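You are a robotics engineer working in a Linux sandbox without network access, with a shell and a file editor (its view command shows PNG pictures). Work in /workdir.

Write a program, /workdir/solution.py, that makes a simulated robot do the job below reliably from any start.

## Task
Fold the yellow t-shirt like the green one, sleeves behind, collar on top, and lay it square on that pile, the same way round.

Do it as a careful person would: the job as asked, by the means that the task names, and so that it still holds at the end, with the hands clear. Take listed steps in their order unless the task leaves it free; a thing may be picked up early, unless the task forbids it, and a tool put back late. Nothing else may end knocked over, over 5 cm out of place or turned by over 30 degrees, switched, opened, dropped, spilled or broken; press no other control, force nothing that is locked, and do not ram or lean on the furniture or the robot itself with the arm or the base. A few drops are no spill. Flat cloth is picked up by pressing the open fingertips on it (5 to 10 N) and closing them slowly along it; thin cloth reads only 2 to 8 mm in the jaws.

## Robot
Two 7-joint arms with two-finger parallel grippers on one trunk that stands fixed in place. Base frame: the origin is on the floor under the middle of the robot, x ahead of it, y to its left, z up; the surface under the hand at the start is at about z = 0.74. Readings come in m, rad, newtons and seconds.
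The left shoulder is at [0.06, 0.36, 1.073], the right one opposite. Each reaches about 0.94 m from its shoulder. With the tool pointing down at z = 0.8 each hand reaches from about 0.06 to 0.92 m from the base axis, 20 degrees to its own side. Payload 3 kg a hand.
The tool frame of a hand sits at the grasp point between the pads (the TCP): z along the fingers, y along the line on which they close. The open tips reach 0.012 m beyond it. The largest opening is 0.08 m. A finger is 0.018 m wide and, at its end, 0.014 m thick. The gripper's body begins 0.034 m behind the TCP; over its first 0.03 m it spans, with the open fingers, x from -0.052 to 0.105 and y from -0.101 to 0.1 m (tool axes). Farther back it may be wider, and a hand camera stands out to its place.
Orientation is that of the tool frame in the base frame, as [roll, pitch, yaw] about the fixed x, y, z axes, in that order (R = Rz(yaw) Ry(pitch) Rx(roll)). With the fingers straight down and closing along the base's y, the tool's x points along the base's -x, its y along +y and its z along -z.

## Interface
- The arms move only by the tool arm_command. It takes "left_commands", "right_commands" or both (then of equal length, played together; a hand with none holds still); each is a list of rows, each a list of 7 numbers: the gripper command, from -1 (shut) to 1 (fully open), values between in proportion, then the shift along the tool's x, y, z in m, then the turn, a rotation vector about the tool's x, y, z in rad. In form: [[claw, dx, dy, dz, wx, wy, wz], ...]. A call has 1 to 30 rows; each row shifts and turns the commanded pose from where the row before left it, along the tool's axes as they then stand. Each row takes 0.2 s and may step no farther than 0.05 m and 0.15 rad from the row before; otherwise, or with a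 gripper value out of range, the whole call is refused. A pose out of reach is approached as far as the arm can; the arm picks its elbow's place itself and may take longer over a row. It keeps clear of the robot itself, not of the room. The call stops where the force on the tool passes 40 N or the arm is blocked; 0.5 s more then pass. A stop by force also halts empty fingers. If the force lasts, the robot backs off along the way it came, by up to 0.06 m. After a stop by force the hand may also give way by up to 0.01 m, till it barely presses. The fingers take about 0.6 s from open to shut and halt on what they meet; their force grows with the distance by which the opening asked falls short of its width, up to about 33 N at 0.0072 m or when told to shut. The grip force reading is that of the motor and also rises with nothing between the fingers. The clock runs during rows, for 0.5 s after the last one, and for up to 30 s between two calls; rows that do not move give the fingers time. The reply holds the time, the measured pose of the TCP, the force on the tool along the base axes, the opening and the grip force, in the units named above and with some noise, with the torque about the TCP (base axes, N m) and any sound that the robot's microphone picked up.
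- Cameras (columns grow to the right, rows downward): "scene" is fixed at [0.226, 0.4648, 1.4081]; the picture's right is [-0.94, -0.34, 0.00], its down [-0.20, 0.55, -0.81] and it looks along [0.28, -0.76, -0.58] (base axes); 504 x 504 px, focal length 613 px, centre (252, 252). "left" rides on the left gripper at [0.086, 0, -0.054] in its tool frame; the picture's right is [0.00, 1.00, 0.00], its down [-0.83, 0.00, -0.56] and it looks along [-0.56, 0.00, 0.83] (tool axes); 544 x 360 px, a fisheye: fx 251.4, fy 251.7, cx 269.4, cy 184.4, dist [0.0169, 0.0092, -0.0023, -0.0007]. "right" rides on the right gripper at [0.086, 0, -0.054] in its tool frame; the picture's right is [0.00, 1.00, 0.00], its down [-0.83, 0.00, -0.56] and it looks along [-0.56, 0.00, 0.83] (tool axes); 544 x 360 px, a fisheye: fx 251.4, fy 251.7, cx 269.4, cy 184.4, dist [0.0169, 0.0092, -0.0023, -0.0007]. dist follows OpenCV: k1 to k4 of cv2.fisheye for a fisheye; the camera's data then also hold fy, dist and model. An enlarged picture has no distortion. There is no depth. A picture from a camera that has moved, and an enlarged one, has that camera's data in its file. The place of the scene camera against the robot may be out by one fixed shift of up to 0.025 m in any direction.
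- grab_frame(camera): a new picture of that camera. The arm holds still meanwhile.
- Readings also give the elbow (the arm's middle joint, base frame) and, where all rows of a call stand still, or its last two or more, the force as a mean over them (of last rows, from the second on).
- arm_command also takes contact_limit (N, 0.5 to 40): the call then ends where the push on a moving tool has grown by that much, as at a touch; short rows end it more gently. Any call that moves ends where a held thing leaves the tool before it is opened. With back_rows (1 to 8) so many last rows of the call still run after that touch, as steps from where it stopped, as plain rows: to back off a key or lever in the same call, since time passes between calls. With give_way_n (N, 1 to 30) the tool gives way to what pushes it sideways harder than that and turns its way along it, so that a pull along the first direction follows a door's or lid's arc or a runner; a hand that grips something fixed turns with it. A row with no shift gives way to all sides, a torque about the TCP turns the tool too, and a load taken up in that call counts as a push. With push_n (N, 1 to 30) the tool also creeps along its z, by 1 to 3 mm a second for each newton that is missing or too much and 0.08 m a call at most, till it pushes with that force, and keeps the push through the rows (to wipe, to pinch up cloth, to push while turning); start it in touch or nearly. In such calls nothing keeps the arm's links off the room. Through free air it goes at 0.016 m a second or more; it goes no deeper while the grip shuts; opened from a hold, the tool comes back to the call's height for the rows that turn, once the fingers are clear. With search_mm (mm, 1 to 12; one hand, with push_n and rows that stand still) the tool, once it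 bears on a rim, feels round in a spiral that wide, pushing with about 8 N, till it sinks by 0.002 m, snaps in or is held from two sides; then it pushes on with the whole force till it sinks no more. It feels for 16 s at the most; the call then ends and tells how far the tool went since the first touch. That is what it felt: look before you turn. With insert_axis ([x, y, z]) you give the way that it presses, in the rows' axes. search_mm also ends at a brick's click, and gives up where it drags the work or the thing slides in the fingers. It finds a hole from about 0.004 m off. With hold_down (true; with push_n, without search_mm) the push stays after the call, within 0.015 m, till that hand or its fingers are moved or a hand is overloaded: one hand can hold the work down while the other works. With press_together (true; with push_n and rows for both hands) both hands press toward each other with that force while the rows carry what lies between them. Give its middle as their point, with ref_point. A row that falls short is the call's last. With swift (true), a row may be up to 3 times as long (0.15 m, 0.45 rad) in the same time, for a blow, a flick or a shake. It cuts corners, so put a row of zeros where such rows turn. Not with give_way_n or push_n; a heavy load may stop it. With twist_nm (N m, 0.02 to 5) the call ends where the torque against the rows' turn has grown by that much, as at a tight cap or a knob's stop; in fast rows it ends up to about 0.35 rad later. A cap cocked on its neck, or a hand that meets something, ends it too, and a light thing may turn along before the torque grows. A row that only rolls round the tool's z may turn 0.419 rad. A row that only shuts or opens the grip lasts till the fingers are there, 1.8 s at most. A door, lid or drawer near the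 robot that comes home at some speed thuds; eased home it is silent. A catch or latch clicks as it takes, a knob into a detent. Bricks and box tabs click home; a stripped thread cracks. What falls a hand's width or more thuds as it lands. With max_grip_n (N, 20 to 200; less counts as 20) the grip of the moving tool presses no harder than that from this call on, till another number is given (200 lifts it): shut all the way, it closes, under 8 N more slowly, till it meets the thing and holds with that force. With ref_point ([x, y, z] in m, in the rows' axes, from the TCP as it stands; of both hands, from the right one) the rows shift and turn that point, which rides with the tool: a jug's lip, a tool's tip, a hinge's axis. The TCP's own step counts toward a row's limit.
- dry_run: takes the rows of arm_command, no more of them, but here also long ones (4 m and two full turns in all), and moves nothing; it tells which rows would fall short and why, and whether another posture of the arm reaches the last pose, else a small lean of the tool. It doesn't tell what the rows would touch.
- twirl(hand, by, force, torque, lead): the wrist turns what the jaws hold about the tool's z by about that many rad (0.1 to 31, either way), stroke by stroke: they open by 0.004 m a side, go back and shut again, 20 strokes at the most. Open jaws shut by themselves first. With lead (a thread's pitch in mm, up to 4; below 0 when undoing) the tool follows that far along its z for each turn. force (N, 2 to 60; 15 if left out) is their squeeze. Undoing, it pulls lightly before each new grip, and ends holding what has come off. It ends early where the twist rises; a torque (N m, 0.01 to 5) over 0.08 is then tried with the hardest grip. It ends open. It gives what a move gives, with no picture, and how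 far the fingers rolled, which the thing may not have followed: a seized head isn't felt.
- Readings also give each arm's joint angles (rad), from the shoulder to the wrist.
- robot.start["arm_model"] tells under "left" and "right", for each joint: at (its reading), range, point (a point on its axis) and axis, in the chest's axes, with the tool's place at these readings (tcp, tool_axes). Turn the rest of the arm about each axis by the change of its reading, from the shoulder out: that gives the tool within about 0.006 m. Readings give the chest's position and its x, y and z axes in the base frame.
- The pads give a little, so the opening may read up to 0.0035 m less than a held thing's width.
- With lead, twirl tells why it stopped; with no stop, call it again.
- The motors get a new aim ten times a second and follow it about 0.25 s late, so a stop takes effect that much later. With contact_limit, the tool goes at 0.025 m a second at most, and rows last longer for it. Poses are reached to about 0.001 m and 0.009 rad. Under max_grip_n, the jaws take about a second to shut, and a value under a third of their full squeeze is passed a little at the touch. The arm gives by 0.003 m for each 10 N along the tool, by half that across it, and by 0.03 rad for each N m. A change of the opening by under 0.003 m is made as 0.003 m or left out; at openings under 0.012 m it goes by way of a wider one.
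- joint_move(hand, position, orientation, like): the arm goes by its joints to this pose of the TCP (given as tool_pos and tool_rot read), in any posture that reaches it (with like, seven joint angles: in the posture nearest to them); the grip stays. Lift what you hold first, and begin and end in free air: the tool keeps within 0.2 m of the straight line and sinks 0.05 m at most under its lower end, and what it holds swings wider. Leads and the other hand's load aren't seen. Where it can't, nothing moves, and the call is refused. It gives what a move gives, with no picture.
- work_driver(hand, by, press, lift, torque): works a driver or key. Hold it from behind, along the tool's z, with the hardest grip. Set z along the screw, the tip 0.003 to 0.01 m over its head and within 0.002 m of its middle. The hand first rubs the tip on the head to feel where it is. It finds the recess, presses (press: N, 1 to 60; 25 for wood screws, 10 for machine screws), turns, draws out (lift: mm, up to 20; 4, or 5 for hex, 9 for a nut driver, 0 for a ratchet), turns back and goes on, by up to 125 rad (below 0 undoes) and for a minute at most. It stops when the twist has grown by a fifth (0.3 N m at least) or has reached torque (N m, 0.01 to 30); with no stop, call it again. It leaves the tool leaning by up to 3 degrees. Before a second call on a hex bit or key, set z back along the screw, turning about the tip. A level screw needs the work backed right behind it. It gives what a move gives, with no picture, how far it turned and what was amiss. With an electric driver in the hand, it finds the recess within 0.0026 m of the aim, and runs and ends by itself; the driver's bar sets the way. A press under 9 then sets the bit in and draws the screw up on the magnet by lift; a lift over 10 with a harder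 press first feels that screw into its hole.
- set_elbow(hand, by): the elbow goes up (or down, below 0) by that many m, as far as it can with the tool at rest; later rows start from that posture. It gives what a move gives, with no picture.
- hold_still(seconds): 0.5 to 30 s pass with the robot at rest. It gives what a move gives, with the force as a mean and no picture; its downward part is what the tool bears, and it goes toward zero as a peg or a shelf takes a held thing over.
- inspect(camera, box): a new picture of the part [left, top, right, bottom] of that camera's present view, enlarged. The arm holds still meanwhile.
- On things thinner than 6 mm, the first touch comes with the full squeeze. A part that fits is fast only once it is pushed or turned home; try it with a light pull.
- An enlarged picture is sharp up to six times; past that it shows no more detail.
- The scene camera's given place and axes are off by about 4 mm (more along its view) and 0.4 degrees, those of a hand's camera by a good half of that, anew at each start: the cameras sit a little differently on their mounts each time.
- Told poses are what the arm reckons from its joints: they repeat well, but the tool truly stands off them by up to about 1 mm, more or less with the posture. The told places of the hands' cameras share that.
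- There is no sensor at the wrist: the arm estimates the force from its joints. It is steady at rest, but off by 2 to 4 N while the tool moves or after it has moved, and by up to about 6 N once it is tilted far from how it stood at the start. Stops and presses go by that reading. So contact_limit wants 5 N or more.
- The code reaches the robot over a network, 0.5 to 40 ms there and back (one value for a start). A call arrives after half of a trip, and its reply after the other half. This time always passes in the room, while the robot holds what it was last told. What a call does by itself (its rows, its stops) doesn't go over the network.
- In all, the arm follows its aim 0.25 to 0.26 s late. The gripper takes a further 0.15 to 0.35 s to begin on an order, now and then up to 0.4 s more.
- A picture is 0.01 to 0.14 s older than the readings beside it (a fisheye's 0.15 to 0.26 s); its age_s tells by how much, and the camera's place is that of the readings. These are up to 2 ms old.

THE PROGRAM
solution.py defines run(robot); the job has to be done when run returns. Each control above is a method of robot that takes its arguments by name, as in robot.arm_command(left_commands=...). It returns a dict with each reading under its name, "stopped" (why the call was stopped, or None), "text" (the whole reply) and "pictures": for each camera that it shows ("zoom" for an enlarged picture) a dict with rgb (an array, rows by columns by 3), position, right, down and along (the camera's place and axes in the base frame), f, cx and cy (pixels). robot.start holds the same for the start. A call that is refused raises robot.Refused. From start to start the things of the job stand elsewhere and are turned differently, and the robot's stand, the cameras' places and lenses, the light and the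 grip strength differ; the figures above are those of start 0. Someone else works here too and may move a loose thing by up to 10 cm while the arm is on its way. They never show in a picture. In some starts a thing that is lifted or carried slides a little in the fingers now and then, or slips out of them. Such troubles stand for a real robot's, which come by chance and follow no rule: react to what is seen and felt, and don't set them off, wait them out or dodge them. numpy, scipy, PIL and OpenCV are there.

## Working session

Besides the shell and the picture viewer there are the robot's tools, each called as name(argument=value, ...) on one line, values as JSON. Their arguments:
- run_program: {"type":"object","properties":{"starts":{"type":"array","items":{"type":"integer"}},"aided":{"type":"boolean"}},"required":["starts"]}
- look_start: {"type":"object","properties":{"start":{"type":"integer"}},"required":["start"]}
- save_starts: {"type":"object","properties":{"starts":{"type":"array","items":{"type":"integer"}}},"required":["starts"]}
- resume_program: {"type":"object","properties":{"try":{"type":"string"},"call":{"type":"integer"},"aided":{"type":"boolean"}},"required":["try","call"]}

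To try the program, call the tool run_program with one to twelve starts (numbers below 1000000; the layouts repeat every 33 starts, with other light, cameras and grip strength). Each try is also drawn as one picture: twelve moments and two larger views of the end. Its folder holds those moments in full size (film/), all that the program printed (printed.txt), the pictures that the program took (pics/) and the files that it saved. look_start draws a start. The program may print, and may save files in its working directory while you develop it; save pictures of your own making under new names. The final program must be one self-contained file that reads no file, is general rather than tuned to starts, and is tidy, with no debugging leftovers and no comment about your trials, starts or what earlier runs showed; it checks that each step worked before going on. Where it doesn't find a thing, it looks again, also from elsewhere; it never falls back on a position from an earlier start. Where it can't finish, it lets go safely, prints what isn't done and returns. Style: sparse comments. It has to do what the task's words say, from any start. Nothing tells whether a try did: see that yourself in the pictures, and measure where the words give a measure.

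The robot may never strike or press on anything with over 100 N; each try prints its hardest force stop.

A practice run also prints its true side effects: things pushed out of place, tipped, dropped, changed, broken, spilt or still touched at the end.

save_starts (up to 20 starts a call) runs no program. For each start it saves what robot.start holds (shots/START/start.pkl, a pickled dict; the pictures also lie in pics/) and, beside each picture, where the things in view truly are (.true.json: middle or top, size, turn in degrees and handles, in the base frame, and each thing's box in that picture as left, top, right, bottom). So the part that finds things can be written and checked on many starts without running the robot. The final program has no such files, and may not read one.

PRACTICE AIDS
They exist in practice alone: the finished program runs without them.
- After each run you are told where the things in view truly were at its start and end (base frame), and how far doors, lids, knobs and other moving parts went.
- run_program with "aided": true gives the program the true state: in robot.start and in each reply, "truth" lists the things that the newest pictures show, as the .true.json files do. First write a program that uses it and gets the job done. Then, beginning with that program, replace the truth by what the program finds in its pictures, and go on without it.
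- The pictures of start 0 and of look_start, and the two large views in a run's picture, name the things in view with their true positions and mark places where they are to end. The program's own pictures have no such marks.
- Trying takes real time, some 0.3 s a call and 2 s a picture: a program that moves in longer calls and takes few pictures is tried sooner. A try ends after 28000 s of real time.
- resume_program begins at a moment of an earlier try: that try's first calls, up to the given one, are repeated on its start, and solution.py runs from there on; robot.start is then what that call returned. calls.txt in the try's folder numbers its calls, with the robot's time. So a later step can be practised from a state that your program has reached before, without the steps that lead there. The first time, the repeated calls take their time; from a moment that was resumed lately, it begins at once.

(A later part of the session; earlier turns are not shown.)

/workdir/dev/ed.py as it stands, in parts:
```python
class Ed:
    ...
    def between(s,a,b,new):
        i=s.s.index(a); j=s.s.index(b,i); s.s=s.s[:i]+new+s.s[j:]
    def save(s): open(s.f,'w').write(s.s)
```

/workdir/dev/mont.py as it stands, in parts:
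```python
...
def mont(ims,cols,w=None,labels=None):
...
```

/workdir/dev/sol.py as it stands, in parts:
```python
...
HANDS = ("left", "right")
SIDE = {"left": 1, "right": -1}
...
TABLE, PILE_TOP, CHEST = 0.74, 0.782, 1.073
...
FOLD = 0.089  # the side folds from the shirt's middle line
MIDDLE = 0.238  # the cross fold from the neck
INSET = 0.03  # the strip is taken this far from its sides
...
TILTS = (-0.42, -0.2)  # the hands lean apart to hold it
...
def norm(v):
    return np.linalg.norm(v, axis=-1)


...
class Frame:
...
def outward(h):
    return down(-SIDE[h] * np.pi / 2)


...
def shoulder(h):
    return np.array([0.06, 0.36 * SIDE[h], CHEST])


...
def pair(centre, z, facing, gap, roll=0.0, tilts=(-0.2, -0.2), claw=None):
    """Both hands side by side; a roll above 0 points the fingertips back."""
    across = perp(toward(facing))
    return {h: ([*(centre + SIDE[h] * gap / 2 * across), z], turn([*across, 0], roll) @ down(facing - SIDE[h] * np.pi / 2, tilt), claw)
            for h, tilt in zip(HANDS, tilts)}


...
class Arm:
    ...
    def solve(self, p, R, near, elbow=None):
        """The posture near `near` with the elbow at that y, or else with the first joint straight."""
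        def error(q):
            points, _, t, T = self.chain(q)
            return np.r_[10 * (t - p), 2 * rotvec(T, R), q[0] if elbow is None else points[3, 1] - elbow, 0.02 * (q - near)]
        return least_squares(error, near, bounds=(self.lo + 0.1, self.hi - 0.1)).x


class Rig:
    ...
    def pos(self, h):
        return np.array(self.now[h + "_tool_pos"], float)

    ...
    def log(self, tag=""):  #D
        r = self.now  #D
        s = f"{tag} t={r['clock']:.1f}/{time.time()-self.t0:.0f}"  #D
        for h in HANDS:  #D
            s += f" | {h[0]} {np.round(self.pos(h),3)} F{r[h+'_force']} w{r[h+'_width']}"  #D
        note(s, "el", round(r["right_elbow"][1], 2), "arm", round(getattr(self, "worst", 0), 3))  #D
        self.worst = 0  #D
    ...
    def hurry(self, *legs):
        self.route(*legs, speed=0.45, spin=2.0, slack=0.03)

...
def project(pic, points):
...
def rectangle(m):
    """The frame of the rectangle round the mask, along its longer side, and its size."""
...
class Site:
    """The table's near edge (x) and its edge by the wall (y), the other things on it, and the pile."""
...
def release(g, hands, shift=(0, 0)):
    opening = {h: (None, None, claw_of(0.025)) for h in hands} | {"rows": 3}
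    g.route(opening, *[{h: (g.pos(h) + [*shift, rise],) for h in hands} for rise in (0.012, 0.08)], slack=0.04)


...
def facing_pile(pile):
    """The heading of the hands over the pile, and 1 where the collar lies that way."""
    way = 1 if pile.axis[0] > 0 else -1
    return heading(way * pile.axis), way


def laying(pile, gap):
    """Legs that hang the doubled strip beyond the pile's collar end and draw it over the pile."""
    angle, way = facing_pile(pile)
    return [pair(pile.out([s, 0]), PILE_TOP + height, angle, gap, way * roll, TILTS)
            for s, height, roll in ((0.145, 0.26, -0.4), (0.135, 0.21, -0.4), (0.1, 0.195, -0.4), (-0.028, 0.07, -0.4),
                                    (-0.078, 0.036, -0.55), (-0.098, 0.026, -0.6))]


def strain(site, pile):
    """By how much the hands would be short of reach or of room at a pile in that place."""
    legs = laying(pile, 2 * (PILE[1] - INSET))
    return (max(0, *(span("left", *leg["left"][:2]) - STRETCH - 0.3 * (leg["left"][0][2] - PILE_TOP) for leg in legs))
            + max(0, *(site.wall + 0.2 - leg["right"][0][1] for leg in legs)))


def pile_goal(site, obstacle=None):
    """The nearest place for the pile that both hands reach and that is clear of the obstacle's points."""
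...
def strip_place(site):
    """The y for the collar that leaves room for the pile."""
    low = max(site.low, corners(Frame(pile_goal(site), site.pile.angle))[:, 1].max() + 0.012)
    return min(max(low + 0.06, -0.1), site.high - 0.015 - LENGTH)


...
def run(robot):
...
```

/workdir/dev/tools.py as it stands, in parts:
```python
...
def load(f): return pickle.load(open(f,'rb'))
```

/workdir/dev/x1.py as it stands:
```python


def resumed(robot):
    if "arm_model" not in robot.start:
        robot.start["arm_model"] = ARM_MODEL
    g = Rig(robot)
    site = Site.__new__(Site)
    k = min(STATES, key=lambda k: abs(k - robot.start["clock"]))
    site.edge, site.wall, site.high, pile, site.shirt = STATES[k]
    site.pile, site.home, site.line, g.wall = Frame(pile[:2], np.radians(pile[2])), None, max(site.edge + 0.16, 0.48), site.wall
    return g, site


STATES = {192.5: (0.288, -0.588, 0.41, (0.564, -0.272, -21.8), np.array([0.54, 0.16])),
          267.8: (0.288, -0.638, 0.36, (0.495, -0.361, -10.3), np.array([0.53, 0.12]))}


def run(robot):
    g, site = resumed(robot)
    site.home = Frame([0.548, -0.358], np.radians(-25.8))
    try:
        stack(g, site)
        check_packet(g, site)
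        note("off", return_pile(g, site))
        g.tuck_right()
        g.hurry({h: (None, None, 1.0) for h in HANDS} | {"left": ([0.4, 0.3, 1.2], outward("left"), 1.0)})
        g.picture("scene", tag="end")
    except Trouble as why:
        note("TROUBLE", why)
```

```bash
cd /workdir; cat dev/fake.py; ls shots | tr '\n' ' '; ls shots/0; sed -n 1,40p dev/data.py
```

```text
"""Kinematic stand-in: replays the pictures of a run in order. fake.py start run"""
import sys,pickle,numpy as np,runpy,os,glob,time
from scipy.spatial.transform import Rotation as Rot
M=runpy.run_path('/workdir/solution.py')
class Fake:
    class Refused(Exception): pass
    def __init__(s,start,pics):
        s.start=pickle.load(open(f'/workdir/shots/{start}/start.pkl','rb'))
        s.start['clock']=0.; s.st=dict(s.start); s.pics=pics; s.k=0; s.arm=M['Arm'](s.start['arm_model']['right'])
    def _set(s,st,q):
        st['right_joint angles']=np.round(q,3).tolist(); st['right_elbow']=s.arm.chain(q)[0][3].tolist()
    def arm_command(s,swift=False,**kw):
        st=dict(s.st,stopped=None)
        for h in ('left','right'):
            rows=kw.get(h+'_commands')
            if not rows: continue
            assert 1<=len(rows)<=30
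            p=np.array(st[h+'_tool_pos']);R=Rot.from_euler('xyz',st[h+'_tool_rot']).as_matrix(); q=np.array(st['right_joint angles'])
            for r in rows:
                k=3 if swift else 1
                assert abs(r[0])<=1 and np.linalg.norm(r[1:4])<=0.05*k and np.linalg.norm(r[4:])<=0.15*k,r
                p=p+R@r[1:4];R=R@Rot.from_rotvec(r[4:]).as_matrix()
                if h=='right': q=s.arm.step(q,p,R)
            if h=='right': s._set(st,q)
            st[h+'_tool_pos']=p.tolist();st[h+'_tool_rot']=Rot.from_matrix(R).as_euler('xyz').tolist();st[h+'_width']=max(0.004,(r[0]+1)*0.04)
        st['clock']+=0.5+0.2*max(len(kw.get(h+'_commands',[])) for h in ('left','right'))
        s.st=st; return st
    def joint_move(s,hand,position,orientation,like):
        st=dict(s.st,stopped=None); st[hand+'_tool_pos']=position; st[hand+'_tool_rot']=orientation; hand=='right' and s._set(st,np.array(like)); st['clock']+=2; s.st=st; return st
    def dry_run(s,**kw): return {'text':'ok'}
    def _pic(s,name,suffix):
        c=[f for f in s.pics[s.k:] if f.endswith(suffix+'.pkl')]
        if not c: c=[f for f in s.pics if f.endswith(suffix+'.pkl')][-1:]
        else: s.k=s.pics.index(c[0])+1
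        return dict(s.st,pictures={name:pickle.load(open(c[0],'rb'))})
    def grab_frame(s,camera):
        if sys._getframe(1).f_code.co_name!='ask': return {}
        return s._pic(camera,'_'+camera[0])
    def inspect(s,camera,box): return s._pic('zoom','_'+camera[0]+'z')
    def hold_still(s,seconds): return s.st
if __name__=='__main__':
    os.makedirs('/tmp/f',exist_ok=True); os.chdir('/tmp/f'); os.system('rm -f /tmp/f/*')
    M['run'](Fake(int(sys.argv[1]),sorted(glob.glob(f'/workdir/runs/{sys.argv[2]}_start{sys.argv[1]}/v*.pkl'))))
    os.system(r"sed -e 's/ F\[[^]]*\]//g' -e 's/  */ /g' log.txt | grep -v -e '^ pile' -e possible | cut -c1-150")
0 1 10 11 12 13 14 15 16 17 18 19 2 20 21 22 23 24 25 26 27 28 29 3 30 31 32 33 34 4 5 6 66 7 8 9 pics
start.pkl
"""cache of masks and pictures of the two-hand views"""
import sys,glob,pickle,os,numpy as np
sys.path.insert(0,'/workdir/dev')
import sol_v2 as S
S.note=lambda *a:None
def views(run,tags=('flat','one','strip')):
    for f in sorted(glob.glob(f'runs/{run}/v*_rz.pkl')):
        tag=f.split('_')[-2]
        if tag not in tags: continue
        n=int(f.split('/')[-1][1:4]); l=f.replace(f'v{n:03d}',f'v{n-1:03d}').replace('_rz','_lz')
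        if not os.path.exists(l): continue
        yield f.split('start')[1].split('/')[0]+' '+str(n),tag,[pickle.load(open(k,'rb')) for k in (l,f)]
if __name__=='__main__':
    out=[]
    for name,tag,pics in views('023_start*',('flat',)):
        m=S.cloth_mask(pics)
        if S.area(m)<0.045: continue
        if out and (m^out[-1]['m']).sum()<0.03*m.sum(): continue
        F,sc=S.fit_pattern(m)
        out.append(dict(name=name,m=m,pics=pics,F=(F.origin,F.angle),sc=sc))
    pickle.dump(out,open('dev/flat023.pkl','wb')); print(len(out))
```

```bash
cd /workdir; cat > dev/lays.py <<'E'
import sys; sys.path.insert(0,'/workdir/dev')
import json,glob,re,numpy as np
def layouts():
    known={}
    for f in sorted(glob.glob('/workdir/runs/0[12]*/log.txt')):
        s=int(f.split('start')[1].split('/')[0])%33
        t=open(f).read()
        m=re.search(r'^site ([-\d.]+) ([-\d.]+) ([-\d.]+)',t,re.M)
        if m: known[s]=tuple(map(float,m.groups()))
    out={}
    for s in range(33):
        P=None
        for f in glob.glob(f'/workdir/shots/{s}/pics/*.true.json'):
            d=json.load(open(f)); d=d if isinstance(d,list) else d.get('things',d)
            for t in d:
                if 'green' in t['name'] and 'shirt' in t['name']: P=t
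        out[s]=(known.get(s),P and (P.get('middle') or P.get('centre'))[:2],P and (P.get('yaw',P.get('turn'))+90))
    return out
if __name__=='__main__':
    for s,v in layouts().items(): print(s,v)
E
ls shots/0/pics; head -c 600 shots/0/pics/*right.true.json; python3 -m dev.lays
```

```text
000_left.json
000_left.png
000_left.true.json
000_right.json
000_right.png
000_right.true.json
000_scene.json
000_scene.png
000_scene.true.json
{"time_s": 0.0, "things": [{"name": "yellow t-shirt", "centre": [0.416, -0.048, 0.77], "corners": [[0.314, -0.01, 0.742], [0.35, -0.122, 0.775], [0.492, -0.112, 0.79], [0.455, 0.075, 0.758]], "top_z": 0.818, "own_corners": [[0.382, -0.034, 0.741], [0.395, 0.023, 0.742], [0.374, -0.013, 0.763], [0.45, -0.05, 0.741]], "lies_open": 0.21, "neck": [0.454, 0.013, 0.743], "box": [362, -97, 531, 65]}, {"name": "folded green t-shirt", "centre": [0.417, -0.329, 0.771], "size": [0.189, 0.229, 0.021], "yaw": -96.0, "tilt": 0, "foot_top_z": [0.761, 0.782], "box": [153, -106, 363, 45]}, {"name": "folded blu0 ((0.238, -0.536, 0.456), [0.417, -0.329], -6.0)
1 ((0.428, -0.624, 0.372), [0.641, -0.439], 34.0)
2 ((0.286, -0.632, 0.364), [0.493, -0.422], -16.0)
3 ((0.236, -0.53, 0.462), [0.517, -0.325], 19.0)
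4 ((0.338, -0.53, 0.46), [0.534, -0.328], 3.0)
5 ((0.288, -0.534, 0.456), [0.575, -0.316], 16.0)
6 ((0.338, -0.518, 0.476), [0.519, -0.364], 11.0)
7 ((0.288, -0.582, 0.416), [0.539, -0.424], 19.0)
8 ((0.436, -0.534, 0.46), [0.599, -0.378], -11.0)
9 ((0.288, -0.58, 0.41), [0.543, -0.357], -27.0)
10 ((0.238, -0.524, 0.46), [0.52, -0.327], -14.0)
11 ((0.338, -0.532, 0.468), [0.544, -0.348], 11.0)
12 ((0.338, -0.53, 0.464), [0.557, -0.366], -3.0)
13 (None, [0.481, -0.387], 14.0)
14 ((0.428, -0.532, 0.46), [0.712, -0.358], -22.0)
15 (None, [0.504, -0.317], -9.0)
16 (None, [0.522, -0.296], -15.0)
17 ((0.236, -0.58, 0.418), [0.446, -0.42], -16.0)
18 ((0.522, -0.612, 0.394), [0.75, -0.384], -10.0)
19 (None, [0.558, -0.306], -21.0)
20 (None, [0.525, -0.369], -20.0)
21 (None, [0.438, -0.402], -14.0)
22 ((0.238, -0.58, 0.41), [0.421, -0.379], -17.0)
23 (None, [0.567, -0.385], 2.0)
24 (None, [0.59, -0.374], -13.0)
25 ((0.336, -0.538, 0.454), [0.519, -0.384], -6.0)
26 ((0.282, -0.624, 0.362), [0.456, -0.441], 7.0)
27 (None, [0.452, -0.389], 5.0)
28 (None, [0.613, -0.334], -24.0)
29 (None, [0.487, -0.323], 12.0)
30 (None, [0.592, -0.365], 17.0)
31 (None, [0.563, -0.419], -19.0)
32 ((0.382, -0.612, 0.368), [0.589, -0.455], 23.0)
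```

```bash
cd /workdir; cat > dev/t11.py <<'E'
from dev.t10 import *
from dev.lays import layouts
sol.note=lambda *a:None
def mk(s,v):
    k,p,a=v
    site=Site.__new__(Site)
    site.edge,site.wall,site.high=k or (p[0]-0.22,-0.535 if p[1]>-0.39 else -0.585,0.46 if p[1]>-0.39 else 0.41)
    site.pile=Frame(np.array(p)+[0.004,0],np.radians(a+1.5)); return site
def whole(site,pile,legs):
    x=max(0.44,site.edge+0.03)+FOLD; y=strip_place(site)+MIDDLE
    c=np.array([x,y]); gap=0.118; f=np.pi/2
    yv=np.clip(y-0.02,site.wall+0.38,0.25)
    L=[{h:([np.clip(x,0.48,0.62),yv+SIDE[h]*0.17,1.17],outward(h),1.0) for h in HANDS}]
    f=-np.pi/2
    L+=[pair(c,0.97,f/2,gap+0.12,0,TILTS),pair(c,0.87,f,gap+0.02,0,TILTS),pair(c,0.758,f,gap,0,TILTS)]
    L+=[pair(c-[0,a],z,f,gap,0,TILTS) for a,z in ((0.01,0.79),(0.1,0.9),(0.15,0.97),(0.15,1.02))]
    L+=[pair(np.array([np.clip(pile.origin[0]+0.05,0.55,0.65),pile.origin[1]+0.2]),1.12,pile.angle,gap,0,TILTS)]
    return L+legs
Q0={'right':[0.298,0.113,0.354,1.679,-0.04,1.363,-0.92],'left':[-0.101,-0.258,0.145,2.098,0.04,1.295,-1.546]}
if __name__=='__main__':
  for s,v in layouts().items():
    site=mk(s,v); goal=pile_goal(site); pile=Frame(goal,site.pile.angle+0.07*(norm(goal-site.pile.origin)>0))
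    legs=laying(pile,0.122)
    L=whole(site,pile,legs)
    out=f'{s:2d} {site.pile.origin} {np.degrees(pile.angle):4.0f} goal {goal} {norm(goal-site.pile.origin):.3f} str {strain(site,pile):.3f} dL {norm(legs[0]["left"][0][:2]-shoulder("left")[:2]):.2f} {norm(legs[-1]["left"][0][:2]-shoulder("left")[:2]):.2f} strip y {strip_place(site):.2f}'
    for h in HANDS:
        q=arms[h].solve(np.array(L[0][h][0]),L[0][h][1],np.array(Q0[h]),elbow=0.3*SIDE[h])
        Q=sim(L,q,h); m=np.minimum(Q-arms[h].lo,arms[h].hi-Q).min(0)
        out+=f' | {h[0]} q5 {np.abs(Q[:,4]).max():.2f} q6 {Q[:,5].min():5.2f} lim {m.min():5.2f}@{m.argmin()+1}'
    print(out)
E
python3 -m dev.t11
```

```text
 0 [ 0.42 -0.33]   -0 goal [ 0.42 -0.25] 0.075 str 0.000 dL 0.75 0.61 strip y -0.08 | l q5 0.78 q6 -0.37 lim  0.21@6 | r q5 0.43 q6  0.06 lim  0.03@4
 1 [ 0.65 -0.44]   40 goal [ 0.6 -0.3] 0.142 str 0.000 dL 0.81 0.80 strip y -0.09 | l q5 0.99 q6  0.63 lim  0.66@2 | r q5 1.29 q6  0.45 lim -0.05@7
 2 [ 0.5  -0.42]  -10 goal [ 0.5  -0.33] 0.090 str 0.000 dL 0.88 0.71 strip y -0.10 | l q5 0.43 q6 -0.30 lim  0.27@6 | r q5 1.78 q6  0.10 lim  0.16@4
 3 [ 0.52 -0.33]   25 goal [ 0.51 -0.24] 0.091 str 0.004 dL 0.73 0.67 strip y -0.03 | l q5 1.55 q6  0.38 lim  0.88@4 | r q5 2.06 q6  0.29 lim -0.37@7
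 4 [ 0.54 -0.33]    9 goal [ 0.54 -0.25] 0.075 str 0.001 dL 0.81 0.68 strip y -0.08 | l q5 0.75 q6 -0.20 lim  0.37@6 | r q5 2.44 q6  0.18 lim -0.43@7
 5 [ 0.58 -0.32]   22 goal [ 0.58 -0.24] 0.075 str 0.003 dL 0.80 0.71 strip y -0.04 | l q5 1.19 q6  0.18 lim  0.76@6 | r q5 2.01 q6  0.21 lim -0.30@7
 6 [ 0.52 -0.36]   17 goal [ 0.52 -0.23] 0.135 str 0.001 dL 0.76 0.66 strip y -0.04 | l q5 1.56 q6  0.13 lim  0.71@6 | r q5 2.31 q6  0.21 lim -0.42@7
 7 [ 0.54 -0.42]   25 goal [ 0.53 -0.27] 0.151 str 0.000 dL 0.77 0.71 strip y -0.07 | l q5 1.32 q6  0.36 lim  0.88@2 | r q5 1.89 q6  0.37 lim -0.29@7
 8 [ 0.6  -0.38]   -5 goal [ 0.6  -0.24] 0.135 str 0.000 dL 0.89 0.70 strip y -0.06 | l q5 0.44 q6 -0.35 lim  0.23@6 | r q5 1.00 q6 -0.88 lim -0.30@6
 9 [ 0.55 -0.36]  -21 goal [ 0.56 -0.25] 0.106 str 0.000 dL 0.90 0.68 strip y -0.05 | l q5 0.33 q6 -0.38 lim  0.20@6 | r q5 0.48 q6 -0.89 lim -0.32@6
10 [ 0.52 -0.33]   -8 goal [ 0.52 -0.22] 0.105 str 0.000 dL 0.82 0.63 strip y -0.03 | l q5 0.37 q6 -0.49 lim  0.09@6 | r q5 2.73 q6 -0.17 lim -0.22@7
11 [ 0.55 -0.35]   17 goal [ 0.55 -0.24] 0.105 str 0.001 dL 0.79 0.69 strip y -0.05 | l q5 1.27 q6  0.09 lim  0.66@6 | r q5 2.21 q6  0.22 lim -0.37@7
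12 [ 0.56 -0.37]    3 goal [ 0.56 -0.26] 0.105 str 0.000 dL 0.85 0.69 strip y -0.09 | l q5 0.48 q6 -0.27 lim  0.30@6 | r q5 2.59 q6  0.11 lim -0.47@7
13 [ 0.48 -0.39]   20 goal [ 0.48 -0.24] 0.150 str 0.000 dL 0.73 0.65 strip y -0.04 | l q5 1.61 q6  0.29 lim  0.87@6 | r q5 1.87 q6  0.25 lim  0.05@7
14 [ 0.72 -0.36]  -16 goal [ 0.66 -0.21] 0.162 str 0.000 dL 0.93 0.71 strip y -0.01 | l q5 0.76 q6 -0.30 lim -0.16@2 | r q5 0.56 q6 -0.60 lim -0.03@6
15 [ 0.51 -0.32]   -3 goal [ 0.51 -0.24] 0.075 str 0.000 dL 0.81 0.64 strip y -0.06 | l q5 0.44 q6 -0.42 lim  0.16@6 | r q5 2.28 q6  0.03 lim  0.13@7
16 [ 0.53 -0.3 ]   -9 goal [ 0.53 -0.24] 0.060 str 0.000 dL 0.83 0.64 strip y -0.05 | l q5 0.34 q6 -0.46 lim  0.11@6 | r q5 2.70 q6 -0.19 lim -0.19@7
17 [ 0.45 -0.42]  -10 goal [ 0.45 -0.27] 0.150 str 0.000 dL 0.81 0.63 strip y -0.08 | l q5 0.39 q6 -0.46 lim  0.12@6 | r q5 0.42 q6 -0.03 lim  0.08@4
18 [ 0.75 -0.38]   -4 goal [ 0.66 -0.25] 0.162 str 0.000 dL 0.94 0.74 strip y -0.07 | l q5 2.06 q6 -0.32 lim -0.25@2 | r q5 0.39 q6 -0.61 lim -0.04@6
19 [ 0.56 -0.31]  -15 goal [ 0.56 -0.22] 0.090 str 0.000 dL 0.86 0.65 strip y -0.02 | l q5 0.35 q6 -0.46 lim  0.12@6 | r q5 0.53 q6 -0.86 lim -0.29@6
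20 [ 0.53 -0.37]  -14 goal [ 0.53 -0.22] 0.150 str 0.000 dL 0.84 0.63 strip y -0.02 | l q5 0.35 q6 -0.50 lim  0.07@6 | r q5 1.31 q6 -0.81 lim -0.23@6
21 [ 0.44 -0.4 ]   -8 goal [ 0.44 -0.28] 0.120 str 0.000 dL 0.81 0.64 strip y -0.09 | l q5 0.46 q6 -0.41 lim  0.16@6 | r q5 0.48 q6 -0.02 lim  0.06@4
22 [ 0.42 -0.38]  -11 goal [ 0.42 -0.27] 0.105 str 0.000 dL 0.80 0.62 strip y -0.08 | l q5 0.40 q6 -0.47 lim  0.11@6 | r q5 0.42 q6  0.07 lim  0.01@4
23 [ 0.57 -0.39]    8 goal [ 0.57 -0.27] 0.120 str 0.007 dL 0.85 0.71 strip y -0.09 | l q5 0.59 q6 -0.18 lim  0.40@6 | r q5 2.40 q6  0.15 lim -0.41@7
24 [ 0.59 -0.37]   -7 goal [ 0.59 -0.24] 0.135 str 0.000 dL 0.88 0.69 strip y -0.05 | l q5 0.33 q6 -0.37 lim  0.20@6 | r q5 1.14 q6 -0.95 lim -0.37@6
25 [ 0.52 -0.38]   -0 goal [ 0.52 -0.25] 0.135 str 0.000 dL 0.82 0.66 strip y -0.07 | l q5 0.48 q6 -0.36 lim  0.22@6 | r q5 2.41 q6  0.06 lim -0.10@7
26 [ 0.46 -0.44]   13 goal [ 0.46 -0.34] 0.105 str 0.000 dL 0.80 0.72 strip y -0.10 | l q5 1.23 q6  0.26 lim  0.83@6 | r q5 1.46 q6  0.30 lim  0.21@4
27 [ 0.46 -0.39]   11 goal [ 0.46 -0.25] 0.135 str 0.000 dL 0.75 0.64 strip y -0.08 | l q5 1.65 q6  0.10 lim  0.67@6 | r q5 1.48 q6  0.17 lim  0.17@4
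28 [ 0.62 -0.33]  -18 goal [ 0.63 -0.21] 0.121 str 0.000 dL 0.92 0.70 strip y -0.01 | l q5 0.86 q6 -0.32 lim -0.14@2 | r q5 0.55 q6 -0.65 lim -0.07@6
29 [ 0.49 -0.32]   18 goal [ 0.49 -0.25] 0.075 str 0.004 dL 0.75 0.66 strip y -0.06 | l q5 1.57 q6  0.24 lim  0.81@6 | r q5 1.91 q6  0.26 lim  0.02@7
30 [ 0.6  -0.36]   23 goal [ 0.6  -0.23] 0.135 str 0.000 dL 0.80 0.71 strip y -0.03 | l q5 1.14 q6  0.17 lim  0.74@6 | r q5 2.00 q6  0.07 lim -0.38@7
31 [ 0.57 -0.42]  -13 goal [ 0.57 -0.27] 0.150 str 0.000 dL 0.90 0.69 strip y -0.07 | l q5 0.32 q6 -0.37 lim  0.21@6 | r q5 3.02 q6 -0.05 lim -0.49@7
32 [ 0.59 -0.46]   29 goal [ 0.58 -0.31] 0.151 str 0.000 dL 0.82 0.77 strip y -0.10 | l q5 1.01 q6  0.43 lim  0.79@2 | r q5 1.59 q6  0.41 lim -0.16@7
```

```bash
cd /workdir; cat > dev/p9.py <<'E'
from dev.ed import Ed
e=Ed()
e.between('def laying(','def pile_goal','''def laying(pile, gap):
    """Legs that hang the doubled strip beyond the pile's collar end and draw it over the pile."""
    return [pair(pile.out([s, 0]), PILE_TOP + height, facing_pile(pile)[0], gap, 0, TILTS)
            for s, height in ((0.15, 0.262), (0.145, 0.215), (0.11, 0.198), (-0.018, 0.074), (-0.068, 0.04), (-0.09, 0.03))]


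def strain(site, pile):
    """By how much the hands would be short of reach or of room at a pile in that place."""
    left, right = (np.array([leg[h][0] for leg in laying(pile, 2 * (FOLD - INSET))]) for h in HANDS)
    far = norm(left[:, :2] - shoulder("left")[:2]) - 0.81 - 0.35 * (left[:, 2] - PILE_TOP)
    return max(0, far.max()) + max(0, site.wall + 0.2 - right[:, 1].min())


''')
e.save()
E
python3 -m dev.p9; python3 -m dev.t11
```

```text
 0 [ 0.42 -0.33]   -0 goal [ 0.42 -0.25] 0.075 str 0.000 dL 0.75 0.62 strip y -0.08 | l q5 0.41 q6  0.03 lim  0.61@6 | r q5 0.45 q6  0.36 lim  0.13@4
 1 [ 0.65 -0.44]   40 goal [ 0.6  -0.32] 0.128 str 0.000 dL 0.82 0.81 strip y -0.10 | l q5 0.43 q6  0.44 lim  0.69@2 | r q5 0.36 q6  0.43 lim  0.75@4
 2 [ 0.5  -0.42]  -10 goal [ 0.5  -0.32] 0.105 str 0.000 dL 0.88 0.70 strip y -0.10 | l q5 0.32 q6  0.31 lim  0.69@2 | r q5 0.92 q6  0.27 lim  0.19@4
 3 [ 0.52 -0.33]   25 goal [ 0.51 -0.24] 0.091 str 0.000 dL 0.73 0.67 strip y -0.03 | l q5 0.48 q6  0.07 lim  0.65@6 | r q5 0.49 q6  0.41 lim  0.36@4
 4 [ 0.54 -0.33]    9 goal [ 0.54 -0.25] 0.075 str 0.000 dL 0.81 0.68 strip y -0.08 | l q5 0.34 q6  0.15 lim  0.73@6 | r q5 0.65 q6  0.38 lim  0.37@4
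 5 [ 0.58 -0.32]   22 goal [ 0.58 -0.24] 0.075 str 0.000 dL 0.80 0.71 strip y -0.04 | l q5 0.33 q6  0.16 lim  0.74@6 | r q5 0.45 q6  0.48 lim  0.57@4
 6 [ 0.52 -0.36]   17 goal [ 0.52 -0.23] 0.135 str 0.000 dL 0.77 0.66 strip y -0.04 | l q5 0.43 q6  0.07 lim  0.65@6 | r q5 0.55 q6  0.38 lim  0.37@4
 7 [ 0.54 -0.42]   25 goal [ 0.53 -0.29] 0.136 str 0.000 dL 0.79 0.73 strip y -0.09 | l q5 0.38 q6  0.19 lim  0.77@6 | r q5 0.50 q6  0.45 lim  0.45@4
 8 [ 0.6  -0.38]   -5 goal [ 0.59 -0.23] 0.151 str 0.000 dL 0.87 0.68 strip y -0.04 | l q5 0.45 q6  0.32 lim  0.68@2 | r q5 0.53 q6  0.29 lim  0.45@4
 9 [ 0.55 -0.36]  -21 goal [ 0.56 -0.22] 0.136 str 0.000 dL 0.88 0.66 strip y -0.04 | l q5 0.33 q6  0.44 lim  0.67@2 | r q5 0.79 q6  0.17 lim  0.35@4
10 [ 0.52 -0.33]   -8 goal [ 0.52 -0.22] 0.105 str 0.000 dL 0.83 0.64 strip y -0.03 | l q5 0.37 q6  0.22 lim  0.76@2 | r q5 0.84 q6  0.22 lim  0.28@4
11 [ 0.55 -0.35]   17 goal [ 0.55 -0.24] 0.105 str 0.000 dL 0.79 0.69 strip y -0.05 | l q5 0.35 q6  0.13 lim  0.70@6 | r q5 0.53 q6  0.42 lim  0.44@4
12 [ 0.56 -0.37]    3 goal [ 0.56 -0.26] 0.105 str 0.000 dL 0.85 0.70 strip y -0.09 | l q5 0.32 q6  0.23 lim  0.74@2 | r q5 0.64 q6  0.36 lim  0.41@4
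13 [ 0.48 -0.39]   20 goal [ 0.48 -0.25] 0.135 str 0.003 dL 0.74 0.67 strip y -0.06 | l q5 0.45 q6  0.06 lim  0.64@6 | r q5 0.62 q6  0.38 lim  0.28@4
14 [ 0.72 -0.36]  -16 goal [ 0.58 -0.21] 0.202 str 0.000 dL 0.88 0.66 strip y -0.01 | l q5 0.44 q6  0.41 lim  0.66@2 | r q5 0.56 q6  0.18 lim  0.39@4
15 [ 0.51 -0.32]   -3 goal [ 0.51 -0.26] 0.060 str 0.000 dL 0.83 0.66 strip y -0.08 | l q5 0.38 q6  0.19 lim  0.76@6 | r q5 0.87 q6  0.28 lim  0.24@4
16 [ 0.53 -0.3 ]   -9 goal [ 0.53 -0.24] 0.060 str 0.000 dL 0.84 0.65 strip y -0.05 | l q5 0.34 q6  0.25 lim  0.74@2 | r q5 0.87 q6  0.24 lim  0.28@4
17 [ 0.45 -0.42]  -10 goal [ 0.45 -0.28] 0.135 str 0.000 dL 0.82 0.65 strip y -0.09 | l q5 0.32 q6  0.19 lim  0.76@6 | r q5 0.57 q6  0.32 lim  0.13@4
18 [ 0.75 -0.38]   -4 goal [ 0.66 -0.13] 0.270 str 0.000 dL 0.88 0.67 strip y -0.06 | l q5 0.36 q6  0.38 lim  0.63@2 | r q5 0.43 q6  0.35 lim  0.71@2
19 [ 0.56 -0.31]  -15 goal [ 0.56 -0.22] 0.090 str 0.000 dL 0.87 0.66 strip y -0.02 | l q5 0.35 q6  0.36 lim  0.70@2 | r q5 0.66 q6  0.19 lim  0.35@4
20 [ 0.53 -0.37]  -14 goal [ 0.53 -0.22] 0.150 str 0.000 dL 0.84 0.64 strip y -0.02 | l q5 0.35 q6  0.29 lim  0.73@2 | r q5 0.85 q6  0.18 lim  0.28@4
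21 [ 0.44 -0.4 ]   -8 goal [ 0.44 -0.28] 0.120 str 0.000 dL 0.81 0.64 strip y -0.09 | l q5 0.34 q6  0.15 lim  0.73@6 | r q5 0.54 q6  0.32 lim  0.13@4
22 [ 0.42 -0.38]  -11 goal [ 0.42 -0.27] 0.105 str 0.000 dL 0.80 0.63 strip y -0.08 | l q5 0.33 q6  0.14 lim  0.72@6 | r q5 0.42 q6  0.36 lim  0.12@4
23 [ 0.57 -0.39]    8 goal [ 0.57 -0.27] 0.120 str 0.000 dL 0.85 0.71 strip y -0.09 | l q5 0.32 q6  0.23 lim  0.75@2 | r q5 0.57 q6  0.41 lim  0.46@4
24 [ 0.59 -0.37]   -7 goal [ 0.58 -0.24] 0.136 str 0.000 dL 0.88 0.68 strip y -0.05 | l q5 0.33 q6  0.33 lim  0.69@2 | r q5 0.66 q6  0.30 lim  0.42@4
25 [ 0.52 -0.38]   -0 goal [ 0.52 -0.26] 0.120 str 0.000 dL 0.83 0.68 strip y -0.09 | l q5 0.34 q6  0.20 lim  0.77@2 | r q5 0.78 q6  0.31 lim  0.29@4
26 [ 0.46 -0.44]   13 goal [ 0.46 -0.35] 0.090 str 0.004 dL 0.82 0.73 strip y -0.10 | l q5 0.32 q6  0.22 lim  0.79@6 | r q5 0.60 q6  0.38 lim  0.20@4
27 [ 0.46 -0.39]   11 goal [ 0.46 -0.25] 0.135 str 0.000 dL 0.75 0.64 strip y -0.08 | l q5 0.43 q6  0.03 lim  0.61@6 | r q5 0.72 q6  0.32 lim  0.16@4
28 [ 0.62 -0.33]  -18 goal [ 0.57 -0.21] 0.128 str 0.000 dL 0.88 0.66 strip y -0.01 | l q5 0.35 q6  0.42 lim  0.67@2 | r q5 0.59 q6  0.17 lim  0.37@4
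29 [ 0.49 -0.32]   18 goal [ 0.49 -0.25] 0.075 str 0.000 dL 0.75 0.66 strip y -0.06 | l q5 0.46 q6  0.06 lim  0.64@6 | r q5 0.63 q6  0.37 lim  0.28@4
30 [ 0.6  -0.36]   23 goal [ 0.6  -0.24] 0.120 str 0.000 dL 0.82 0.72 strip y -0.05 | l q5 0.33 q6  0.19 lim  0.77@6 | r q5 0.44 q6  0.51 lim  0.63@4
31 [ 0.57 -0.42]  -13 goal [ 0.57 -0.24] 0.180 str 0.000 dL 0.88 0.68 strip y -0.04 | l q5 0.33 q6  0.37 lim  0.68@2 | r q5 0.74 q6  0.24 lim  0.37@4
32 [ 0.59 -0.46]   29 goal [ 0.58 -0.32] 0.136 str 0.003 dL 0.83 0.78 strip y -0.10 | l q5 0.32 q6  0.33 lim  0.78@2 | r q5 0.54 q6  0.45 lim  0.65@4
```

```bash
cd /workdir; cat > dev/p10.py <<'E'
from dev.ed import Ed
e=Ed()
e.rep('''- 0.81 - 0.35 * (left[:, 2] - PILE_TOP)
    return max(0, far.max()) + max(0, site.wall + 0.2 - right[:, 1].min())''','''- 0.825 - 0.35 * (left[:, 2] - PILE_TOP)
    return max(0, far.max()) + max(0, site.wall + 0.2 - right[:, 1].min()) + 0.5 * max(0, 0.36 - right[:, 0].min())''')
e.rep('''    release(g, HANDS, -0.025 * site.pile.axis)
    g.hurry({"left": (g.pos("left") + [0, 0.2, 0.2],), "right": (g.pos("right") + [0, 0.04, 0.15],)})
''','''    release(g, HANDS, -0.032 * site.pile.axis)
    g.hurry({"left": (g.pos("left") + [0.05, 0.25, 0.2],), "right": (g.pos("right") + [0.08, 0.04, 0.15],)})
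''')
e.rep('def pair(centre, z, facing, gap, roll=0.0, tilts=(-0.2, -0.2), claw=None):','def pair(centre, z, facing, gap, roll=0.0, tilts=(0, 0), claw=None):')
e.s=e.s.replace(', way * roll, (0, 0))',', way * roll)').replace('(taut - gap), 0, (0, 0))','(taut - gap))').replace('taut - slack, 0, (0, 0))','taut - slack)').replace('gap + 0.008, roll, (0, 0))','gap + 0.008, roll)')
e.save()
E
python3 -m dev.p10; grep -n 'pair(' dev/sol.py | cut -c1-170; cat dev/sol.py dev/am.py dev/x1.py > solution.py; python3 -c "import solution"
```

```text
156:def pair(centre, z, facing, gap, roll=0.0, tilts=(0, 0), claw=None):
790:        return pair(end - way * back * toward(final), TABLE + 0.022 + height, final, taut, way * roll)
793:    rise = [pair(centre + k * (middle - centre), z, facing + k * (final - facing), gap + k * (taut - gap))
795:    shake = [pair(middle + ahead * toward(final), top + up, final, taut - slack) | {"speed": 0.55}
1044:        legs = pair(centre, 0, facing, gap + 0.008, roll)
1127:    return [pair(pile.out([s, 0]), PILE_TOP + height, facing_pile(pile)[0], gap, 0, TILTS)
1198:    g.route(*[pair(centre - along * F.axis, z, facing, gap + 0.004, 0, TILTS) for along, z in ((0.01, 0.79), (0.1, 0.9), (0.15, 0.97), (0.15, 1.02))],
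1202:    g.route(pair(beside, 1.12, final, gap + 0.004, 0, TILTS), speed=0.15, spin=0.7, slack=0.03)
1214:        approach = [pair(centre, 0.97, facing / 2, gap + 0.12, 0, TILTS, claw_of(0.064)), pair(centre, 0.87, facing, gap + 0.02, 0, TILTS)]
1216:        nip(g, {h: (np.array(p[:2]), R) for h, (p, R, _) in pair(centre, 0, facing, gap, 0, TILTS).items()}, 0.064, TABLE + 0.002)
```

resume_program(try="026_start9", call=150, aided=true)

```text
start 9: the program ran to its end; ended at 273 s after 80 calls; force stops 0; side effects: none; picture: runs/029_start9/film.png
truly, at the start (base frame, m): yellow t-shirt middle [0.53, -0.094, 0.77], its own corners (two of the hem, then the upper outer ends) [[0.495, -0.084, 0.741], [0.502, -0.025, 0.742], [0.485, -0.063, 0.763], [0.565, -0.092, 0.741]], the middle of its top edge [0.561, -0.029, 0.743], 21% lying open; folded green t-shirt middle [0.543, -0.357, 0.771], turned -117.0 degrees; folded blue t-shirt middle [0.552, -0.353, 0.75], turned -119.0 degrees
truly, at the end (base frame, m): yellow t-shirt middle [0.528, -0.345, 0.793], its own corners (two of the hem, then the upper outer ends) [[0.632, -0.277, 0.754], [0.57, -0.419, 0.791], [0.58, -0.377, 0.784], [0.591, -0.38, 0.797]], the middle of its top edge [0.639, -0.386, 0.783], 32% lying open; folded green t-shirt middle [0.528, -0.355, 0.771], turned -115.0 degrees
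```

```bash
cd /workdir; cat runs/029_start9/log.txt | cut -c1-620; cat > dev/xv.py <<'E'
"""final-step montage: xv.py run..."""
from dev.tools import *
import sys,re
ims=[];lab=[];W=480
for r in sys.argv[1:]:
    fs=sorted(glob.glob(f'runs/{r}/v*.pkl'))
    k=max(i for i,f in enumerate(fs) if 'strip_rz' in f)
    for f in fs[k+1:]:
        p=load(f)
        if 'pile_r.' in f or 'turned' in f: continue
        if 'pile_rz' in f:
            t=[t for t in p['truth'] if 'green' in t['name']] or [t for t in p['truth'] if 'yellow' in t['name']]
            c=np.array(t[0]['centre'][:2]); a=np.radians(t[0].get('yaw',-90)+90)
            s,u=np.meshgrid(np.linspace(0.17,-0.17,W),np.linspace(0.17,-0.17,W),indexing='ij')
            xy=c+s[...,None]*[np.cos(a),np.sin(a)]+u[...,None]*[-np.sin(a),np.cos(a)]
            uv=project(p,np.dstack([xy,np.full_like(s,0.797)])).astype(np.float32)
            im=cv2.remap(p['rgb'],uv[...,0],uv[...,1],cv2.INTER_LINEAR)[...,::-1].copy()
            k=W/0.34
            if 'yaw' in t[0]: cv2.rectangle(im,(int(W/2-0.0945*k),int(W/2-0.1145*k)),(int(W/2+0.0945*k),int(W/2+0.1145*k)),(255,0,0),1)
            ims.append(im)
        else:
            im=p['rgb']; n=max(im.shape); c=np.zeros((n,n,3),np.uint8); c[:im.shape[0],:im.shape[1]]=im
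            ims.append(cv2.resize(c[...,::-1],(W,W),interpolation=cv2.INTER_AREA))
        lab.append(f[5:-4])
cv2.imwrite('dev/m1.png',mont(ims,4,W,lab))
E
python3 -m dev.xv 029_start9
```

```text
strip t=193.3/7 | l [0.54  0.331 1.17 ] F[0.0, 1.0, 0.5] w0.0797 | r [ 0.54 -0.01  1.17] F[1.5, 0.7, -2.1] w0.0797 el -0.3 arm -0.41
   neck 0.039 -0.005
strip 0.618 [0.54, -0.061] 89.79 widths [0.193, 0.183, 0.177, 0.175, 0.175] bare/stray cm2 0.0 0.0
   swing [0.068, -0.112, 0.192, 2.07, 0.026, 1.18, 1.747]
   pile [0.56, -0.271] 158.278 [0.216, 0.176] notch [-0.001, 0.011]
pile [0.564, -0.273] -21.722 wall -0.588 0.09000000357627869 [([0.56, -0.269], -23.0), ([0.567, -0.277], -25.0)]
goal [0.549, -0.258] strain 0.014
stroke [0.671, -0.379] [-0.712, 0.703] 0.021 -21.722
   swing [1.042, 0.737, -1.1, 2.065, 0.918, 0.705, -0.213]
  down t=206.0/26 | l [0.54 0.33 1.17] F[-0.5, -0.2, -0.2] w0.0797 | r [ 0.672 -0.378  0.765] F[1.6, 0.9, -0.3] w0.0697 el -0.19 arm -0.459
  slid t=208.0/30 | l [0.54 0.33 1.17] F[-0.4, 0.2, -0.1] w0.0797 | r [ 0.646 -0.354  0.764] F[1.1, -0.9, 1.3] w0.0697 el -0.18 arm -0.39
   swing [0.016, -0.145, 0.272, 2.103, 0.045, 1.18, 1.768]
   pile [0.543, -0.261] 160.37 [0.216, 0.175] notch [-0.001, 0.011]
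pile [0.548, -0.263] -19.63 wall -0.588 0.08900000154972076 [([0.543, -0.26], -21.0), ([0.551, -0.27], -22.0)]
goal [0.548, -0.263] strain 0.0
strip t=216.2/50 | l [0.54  0.331 1.17 ] F[-1.6, -0.3, 0.8] w0.0797 | r [ 0.539 -0.009  1.17 ] F[2.3, 1.2, -0.1] w0.0797 el -0.3 arm -0.455
   neck 0.039 -0.005
strip 0.603 [0.541, -0.06] 90.13 widths [0.193, 0.181, 0.178, 0.175, 0.175] bare/stray cm2 0.0 0.0
  spots [[0.238, -0.059], [0.238, 0.058]]
  near t=221.2/66 | l [0.6   0.179 0.759] F[-1.1, 0.2, 5.2] w0.0637 | r [0.482 0.179 0.758] F[-0.1, 0.6, 3.4] w0.0635 el -0.12 arm -0.245
  shut* t=225.0/109 | l [0.599 0.178 0.759] F[-0.3, -0.1, 6.0] w0.0079 | r [0.483 0.179 0.758] F[1.4, -1.5, 6.7] w0.007 el -0.12 arm -0.21
  hung t=228.0/142 | l [0.602 0.029 1.016] F[-0.7, 0.4, -1.5] w0.0074 | r [0.482 0.028 1.017] F[2.5, 1.1, -0.9] w0.0068 el -0.28 arm -0.387
  turned t=230.6/168 | l [ 0.617 -0.006  1.12 ] F[-1.3, -0.8, -0.2] w0.0072 | r [ 0.577 -0.119  1.12 ] F[-0.2, 1.7, -2.8] w0.0067 el -0.34 arm -0.451
   track 0.749 0.552 -0.262 -23.63 was [0.548, -0.263] -19.63
  upper t=239.2/244 | l [ 0.485 -0.176  0.811] F[-0.5, -1.0, 0.9] w0.007 | r [ 0.443 -0.289  0.813] F[2.1, 1.3, -0.3] w0.0067 el -0.31 arm -0.512
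   swing [0.017, -0.173, 0.253, 1.929, 0.044, 1.379, 1.761]
packet edges [[-0.0, 0.001], [0.022, 0.01]] size [0.001, 0.032] bare/green 0.0 0.0 [{'name': 'yellow t-shirt', 'centre': [0.539, -0.254, 0.794], 'corners': [[0.413, -0.31, 0.798], [0.607, -0.389, 0.777], [0.671, -0.188, 0.78], [0.467, -0.147, 0.804]], 'top_z': 0.814, 'own_corners': [[0.641, -0.174, 0.77], [0.589, -0.318, 0.792], [0.596, -0.275, 0.785], [0.605, -0.286, 0.8]], 'lies_open': 0.32, 'neck': [0.652, -0.291, 0.783]}, {'name': 'folded green t-shirt', 'centre': [0.543, -0.26, 0.771], 'size': [0.189, 0.229, 0.021], 'yaw': -111.0, 'tilt': 0, 'foot_top_z': [0.761, 0.782]}]
stroke [0.547, -0.144] [0.007, -1.0] 0.096 -109.63
  down t=257.5/313 | l [0.481 0.249 1.2  ] F[-1.2, 1.1, 0.5] w0.0799 | r [ 0.547 -0.144  0.758] F[1.6, -0.5, -1.1] w0.0698 el -0.06 arm -0.5
  slid t=262.1/407 | l [0.481 0.249 1.2  ] F[-1.6, 1.0, 0.5] w0.0799 | r [ 0.547 -0.247  0.758] F[0.2, 0.0, -1.2] w0.0698 el -0.07 arm -0.281
   swing [-0.007, -0.229, 0.098, 1.991, 0.024, 1.374, 1.585]
   track 0.944 0.532 -0.356 -21.63 was [0.548, -0.359] -19.63
back [0.532, -0.356] home [0.548, -0.359] [{'name': 'yellow t-shirt', 'centre': [0.528, -0.345, 0.793], 'corners': [[0.399, -0.394, 0.81], [0.587, -0.486, 0.786], [0.662, -0.29, 0.762], [0.468, -0.227, 0.799]], 'top_z': 0.819, 'own_corners': [[0.632, -0.277, 0.754], [0.57, -0.419, 0.791], [0.58, -0.377, 0.784], [0.591, -0.38, 0.797]], 'lies_open': 0.32, 'neck': [0.639, -0.386, 0.783]}, {'name': 'folded green t-shirt', 'centre': [0.528, -0.355, 0.771], 'size': [0.189, 0.229, 0.021], 'yaw': -115.0, 'tilt': 0, 'foot_top_z': [0.761, 0.782]}]
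off 0.016
   swing [0.016, -0.937, 0.145, 2.634, 0.12, 1.44, -0.414]
```

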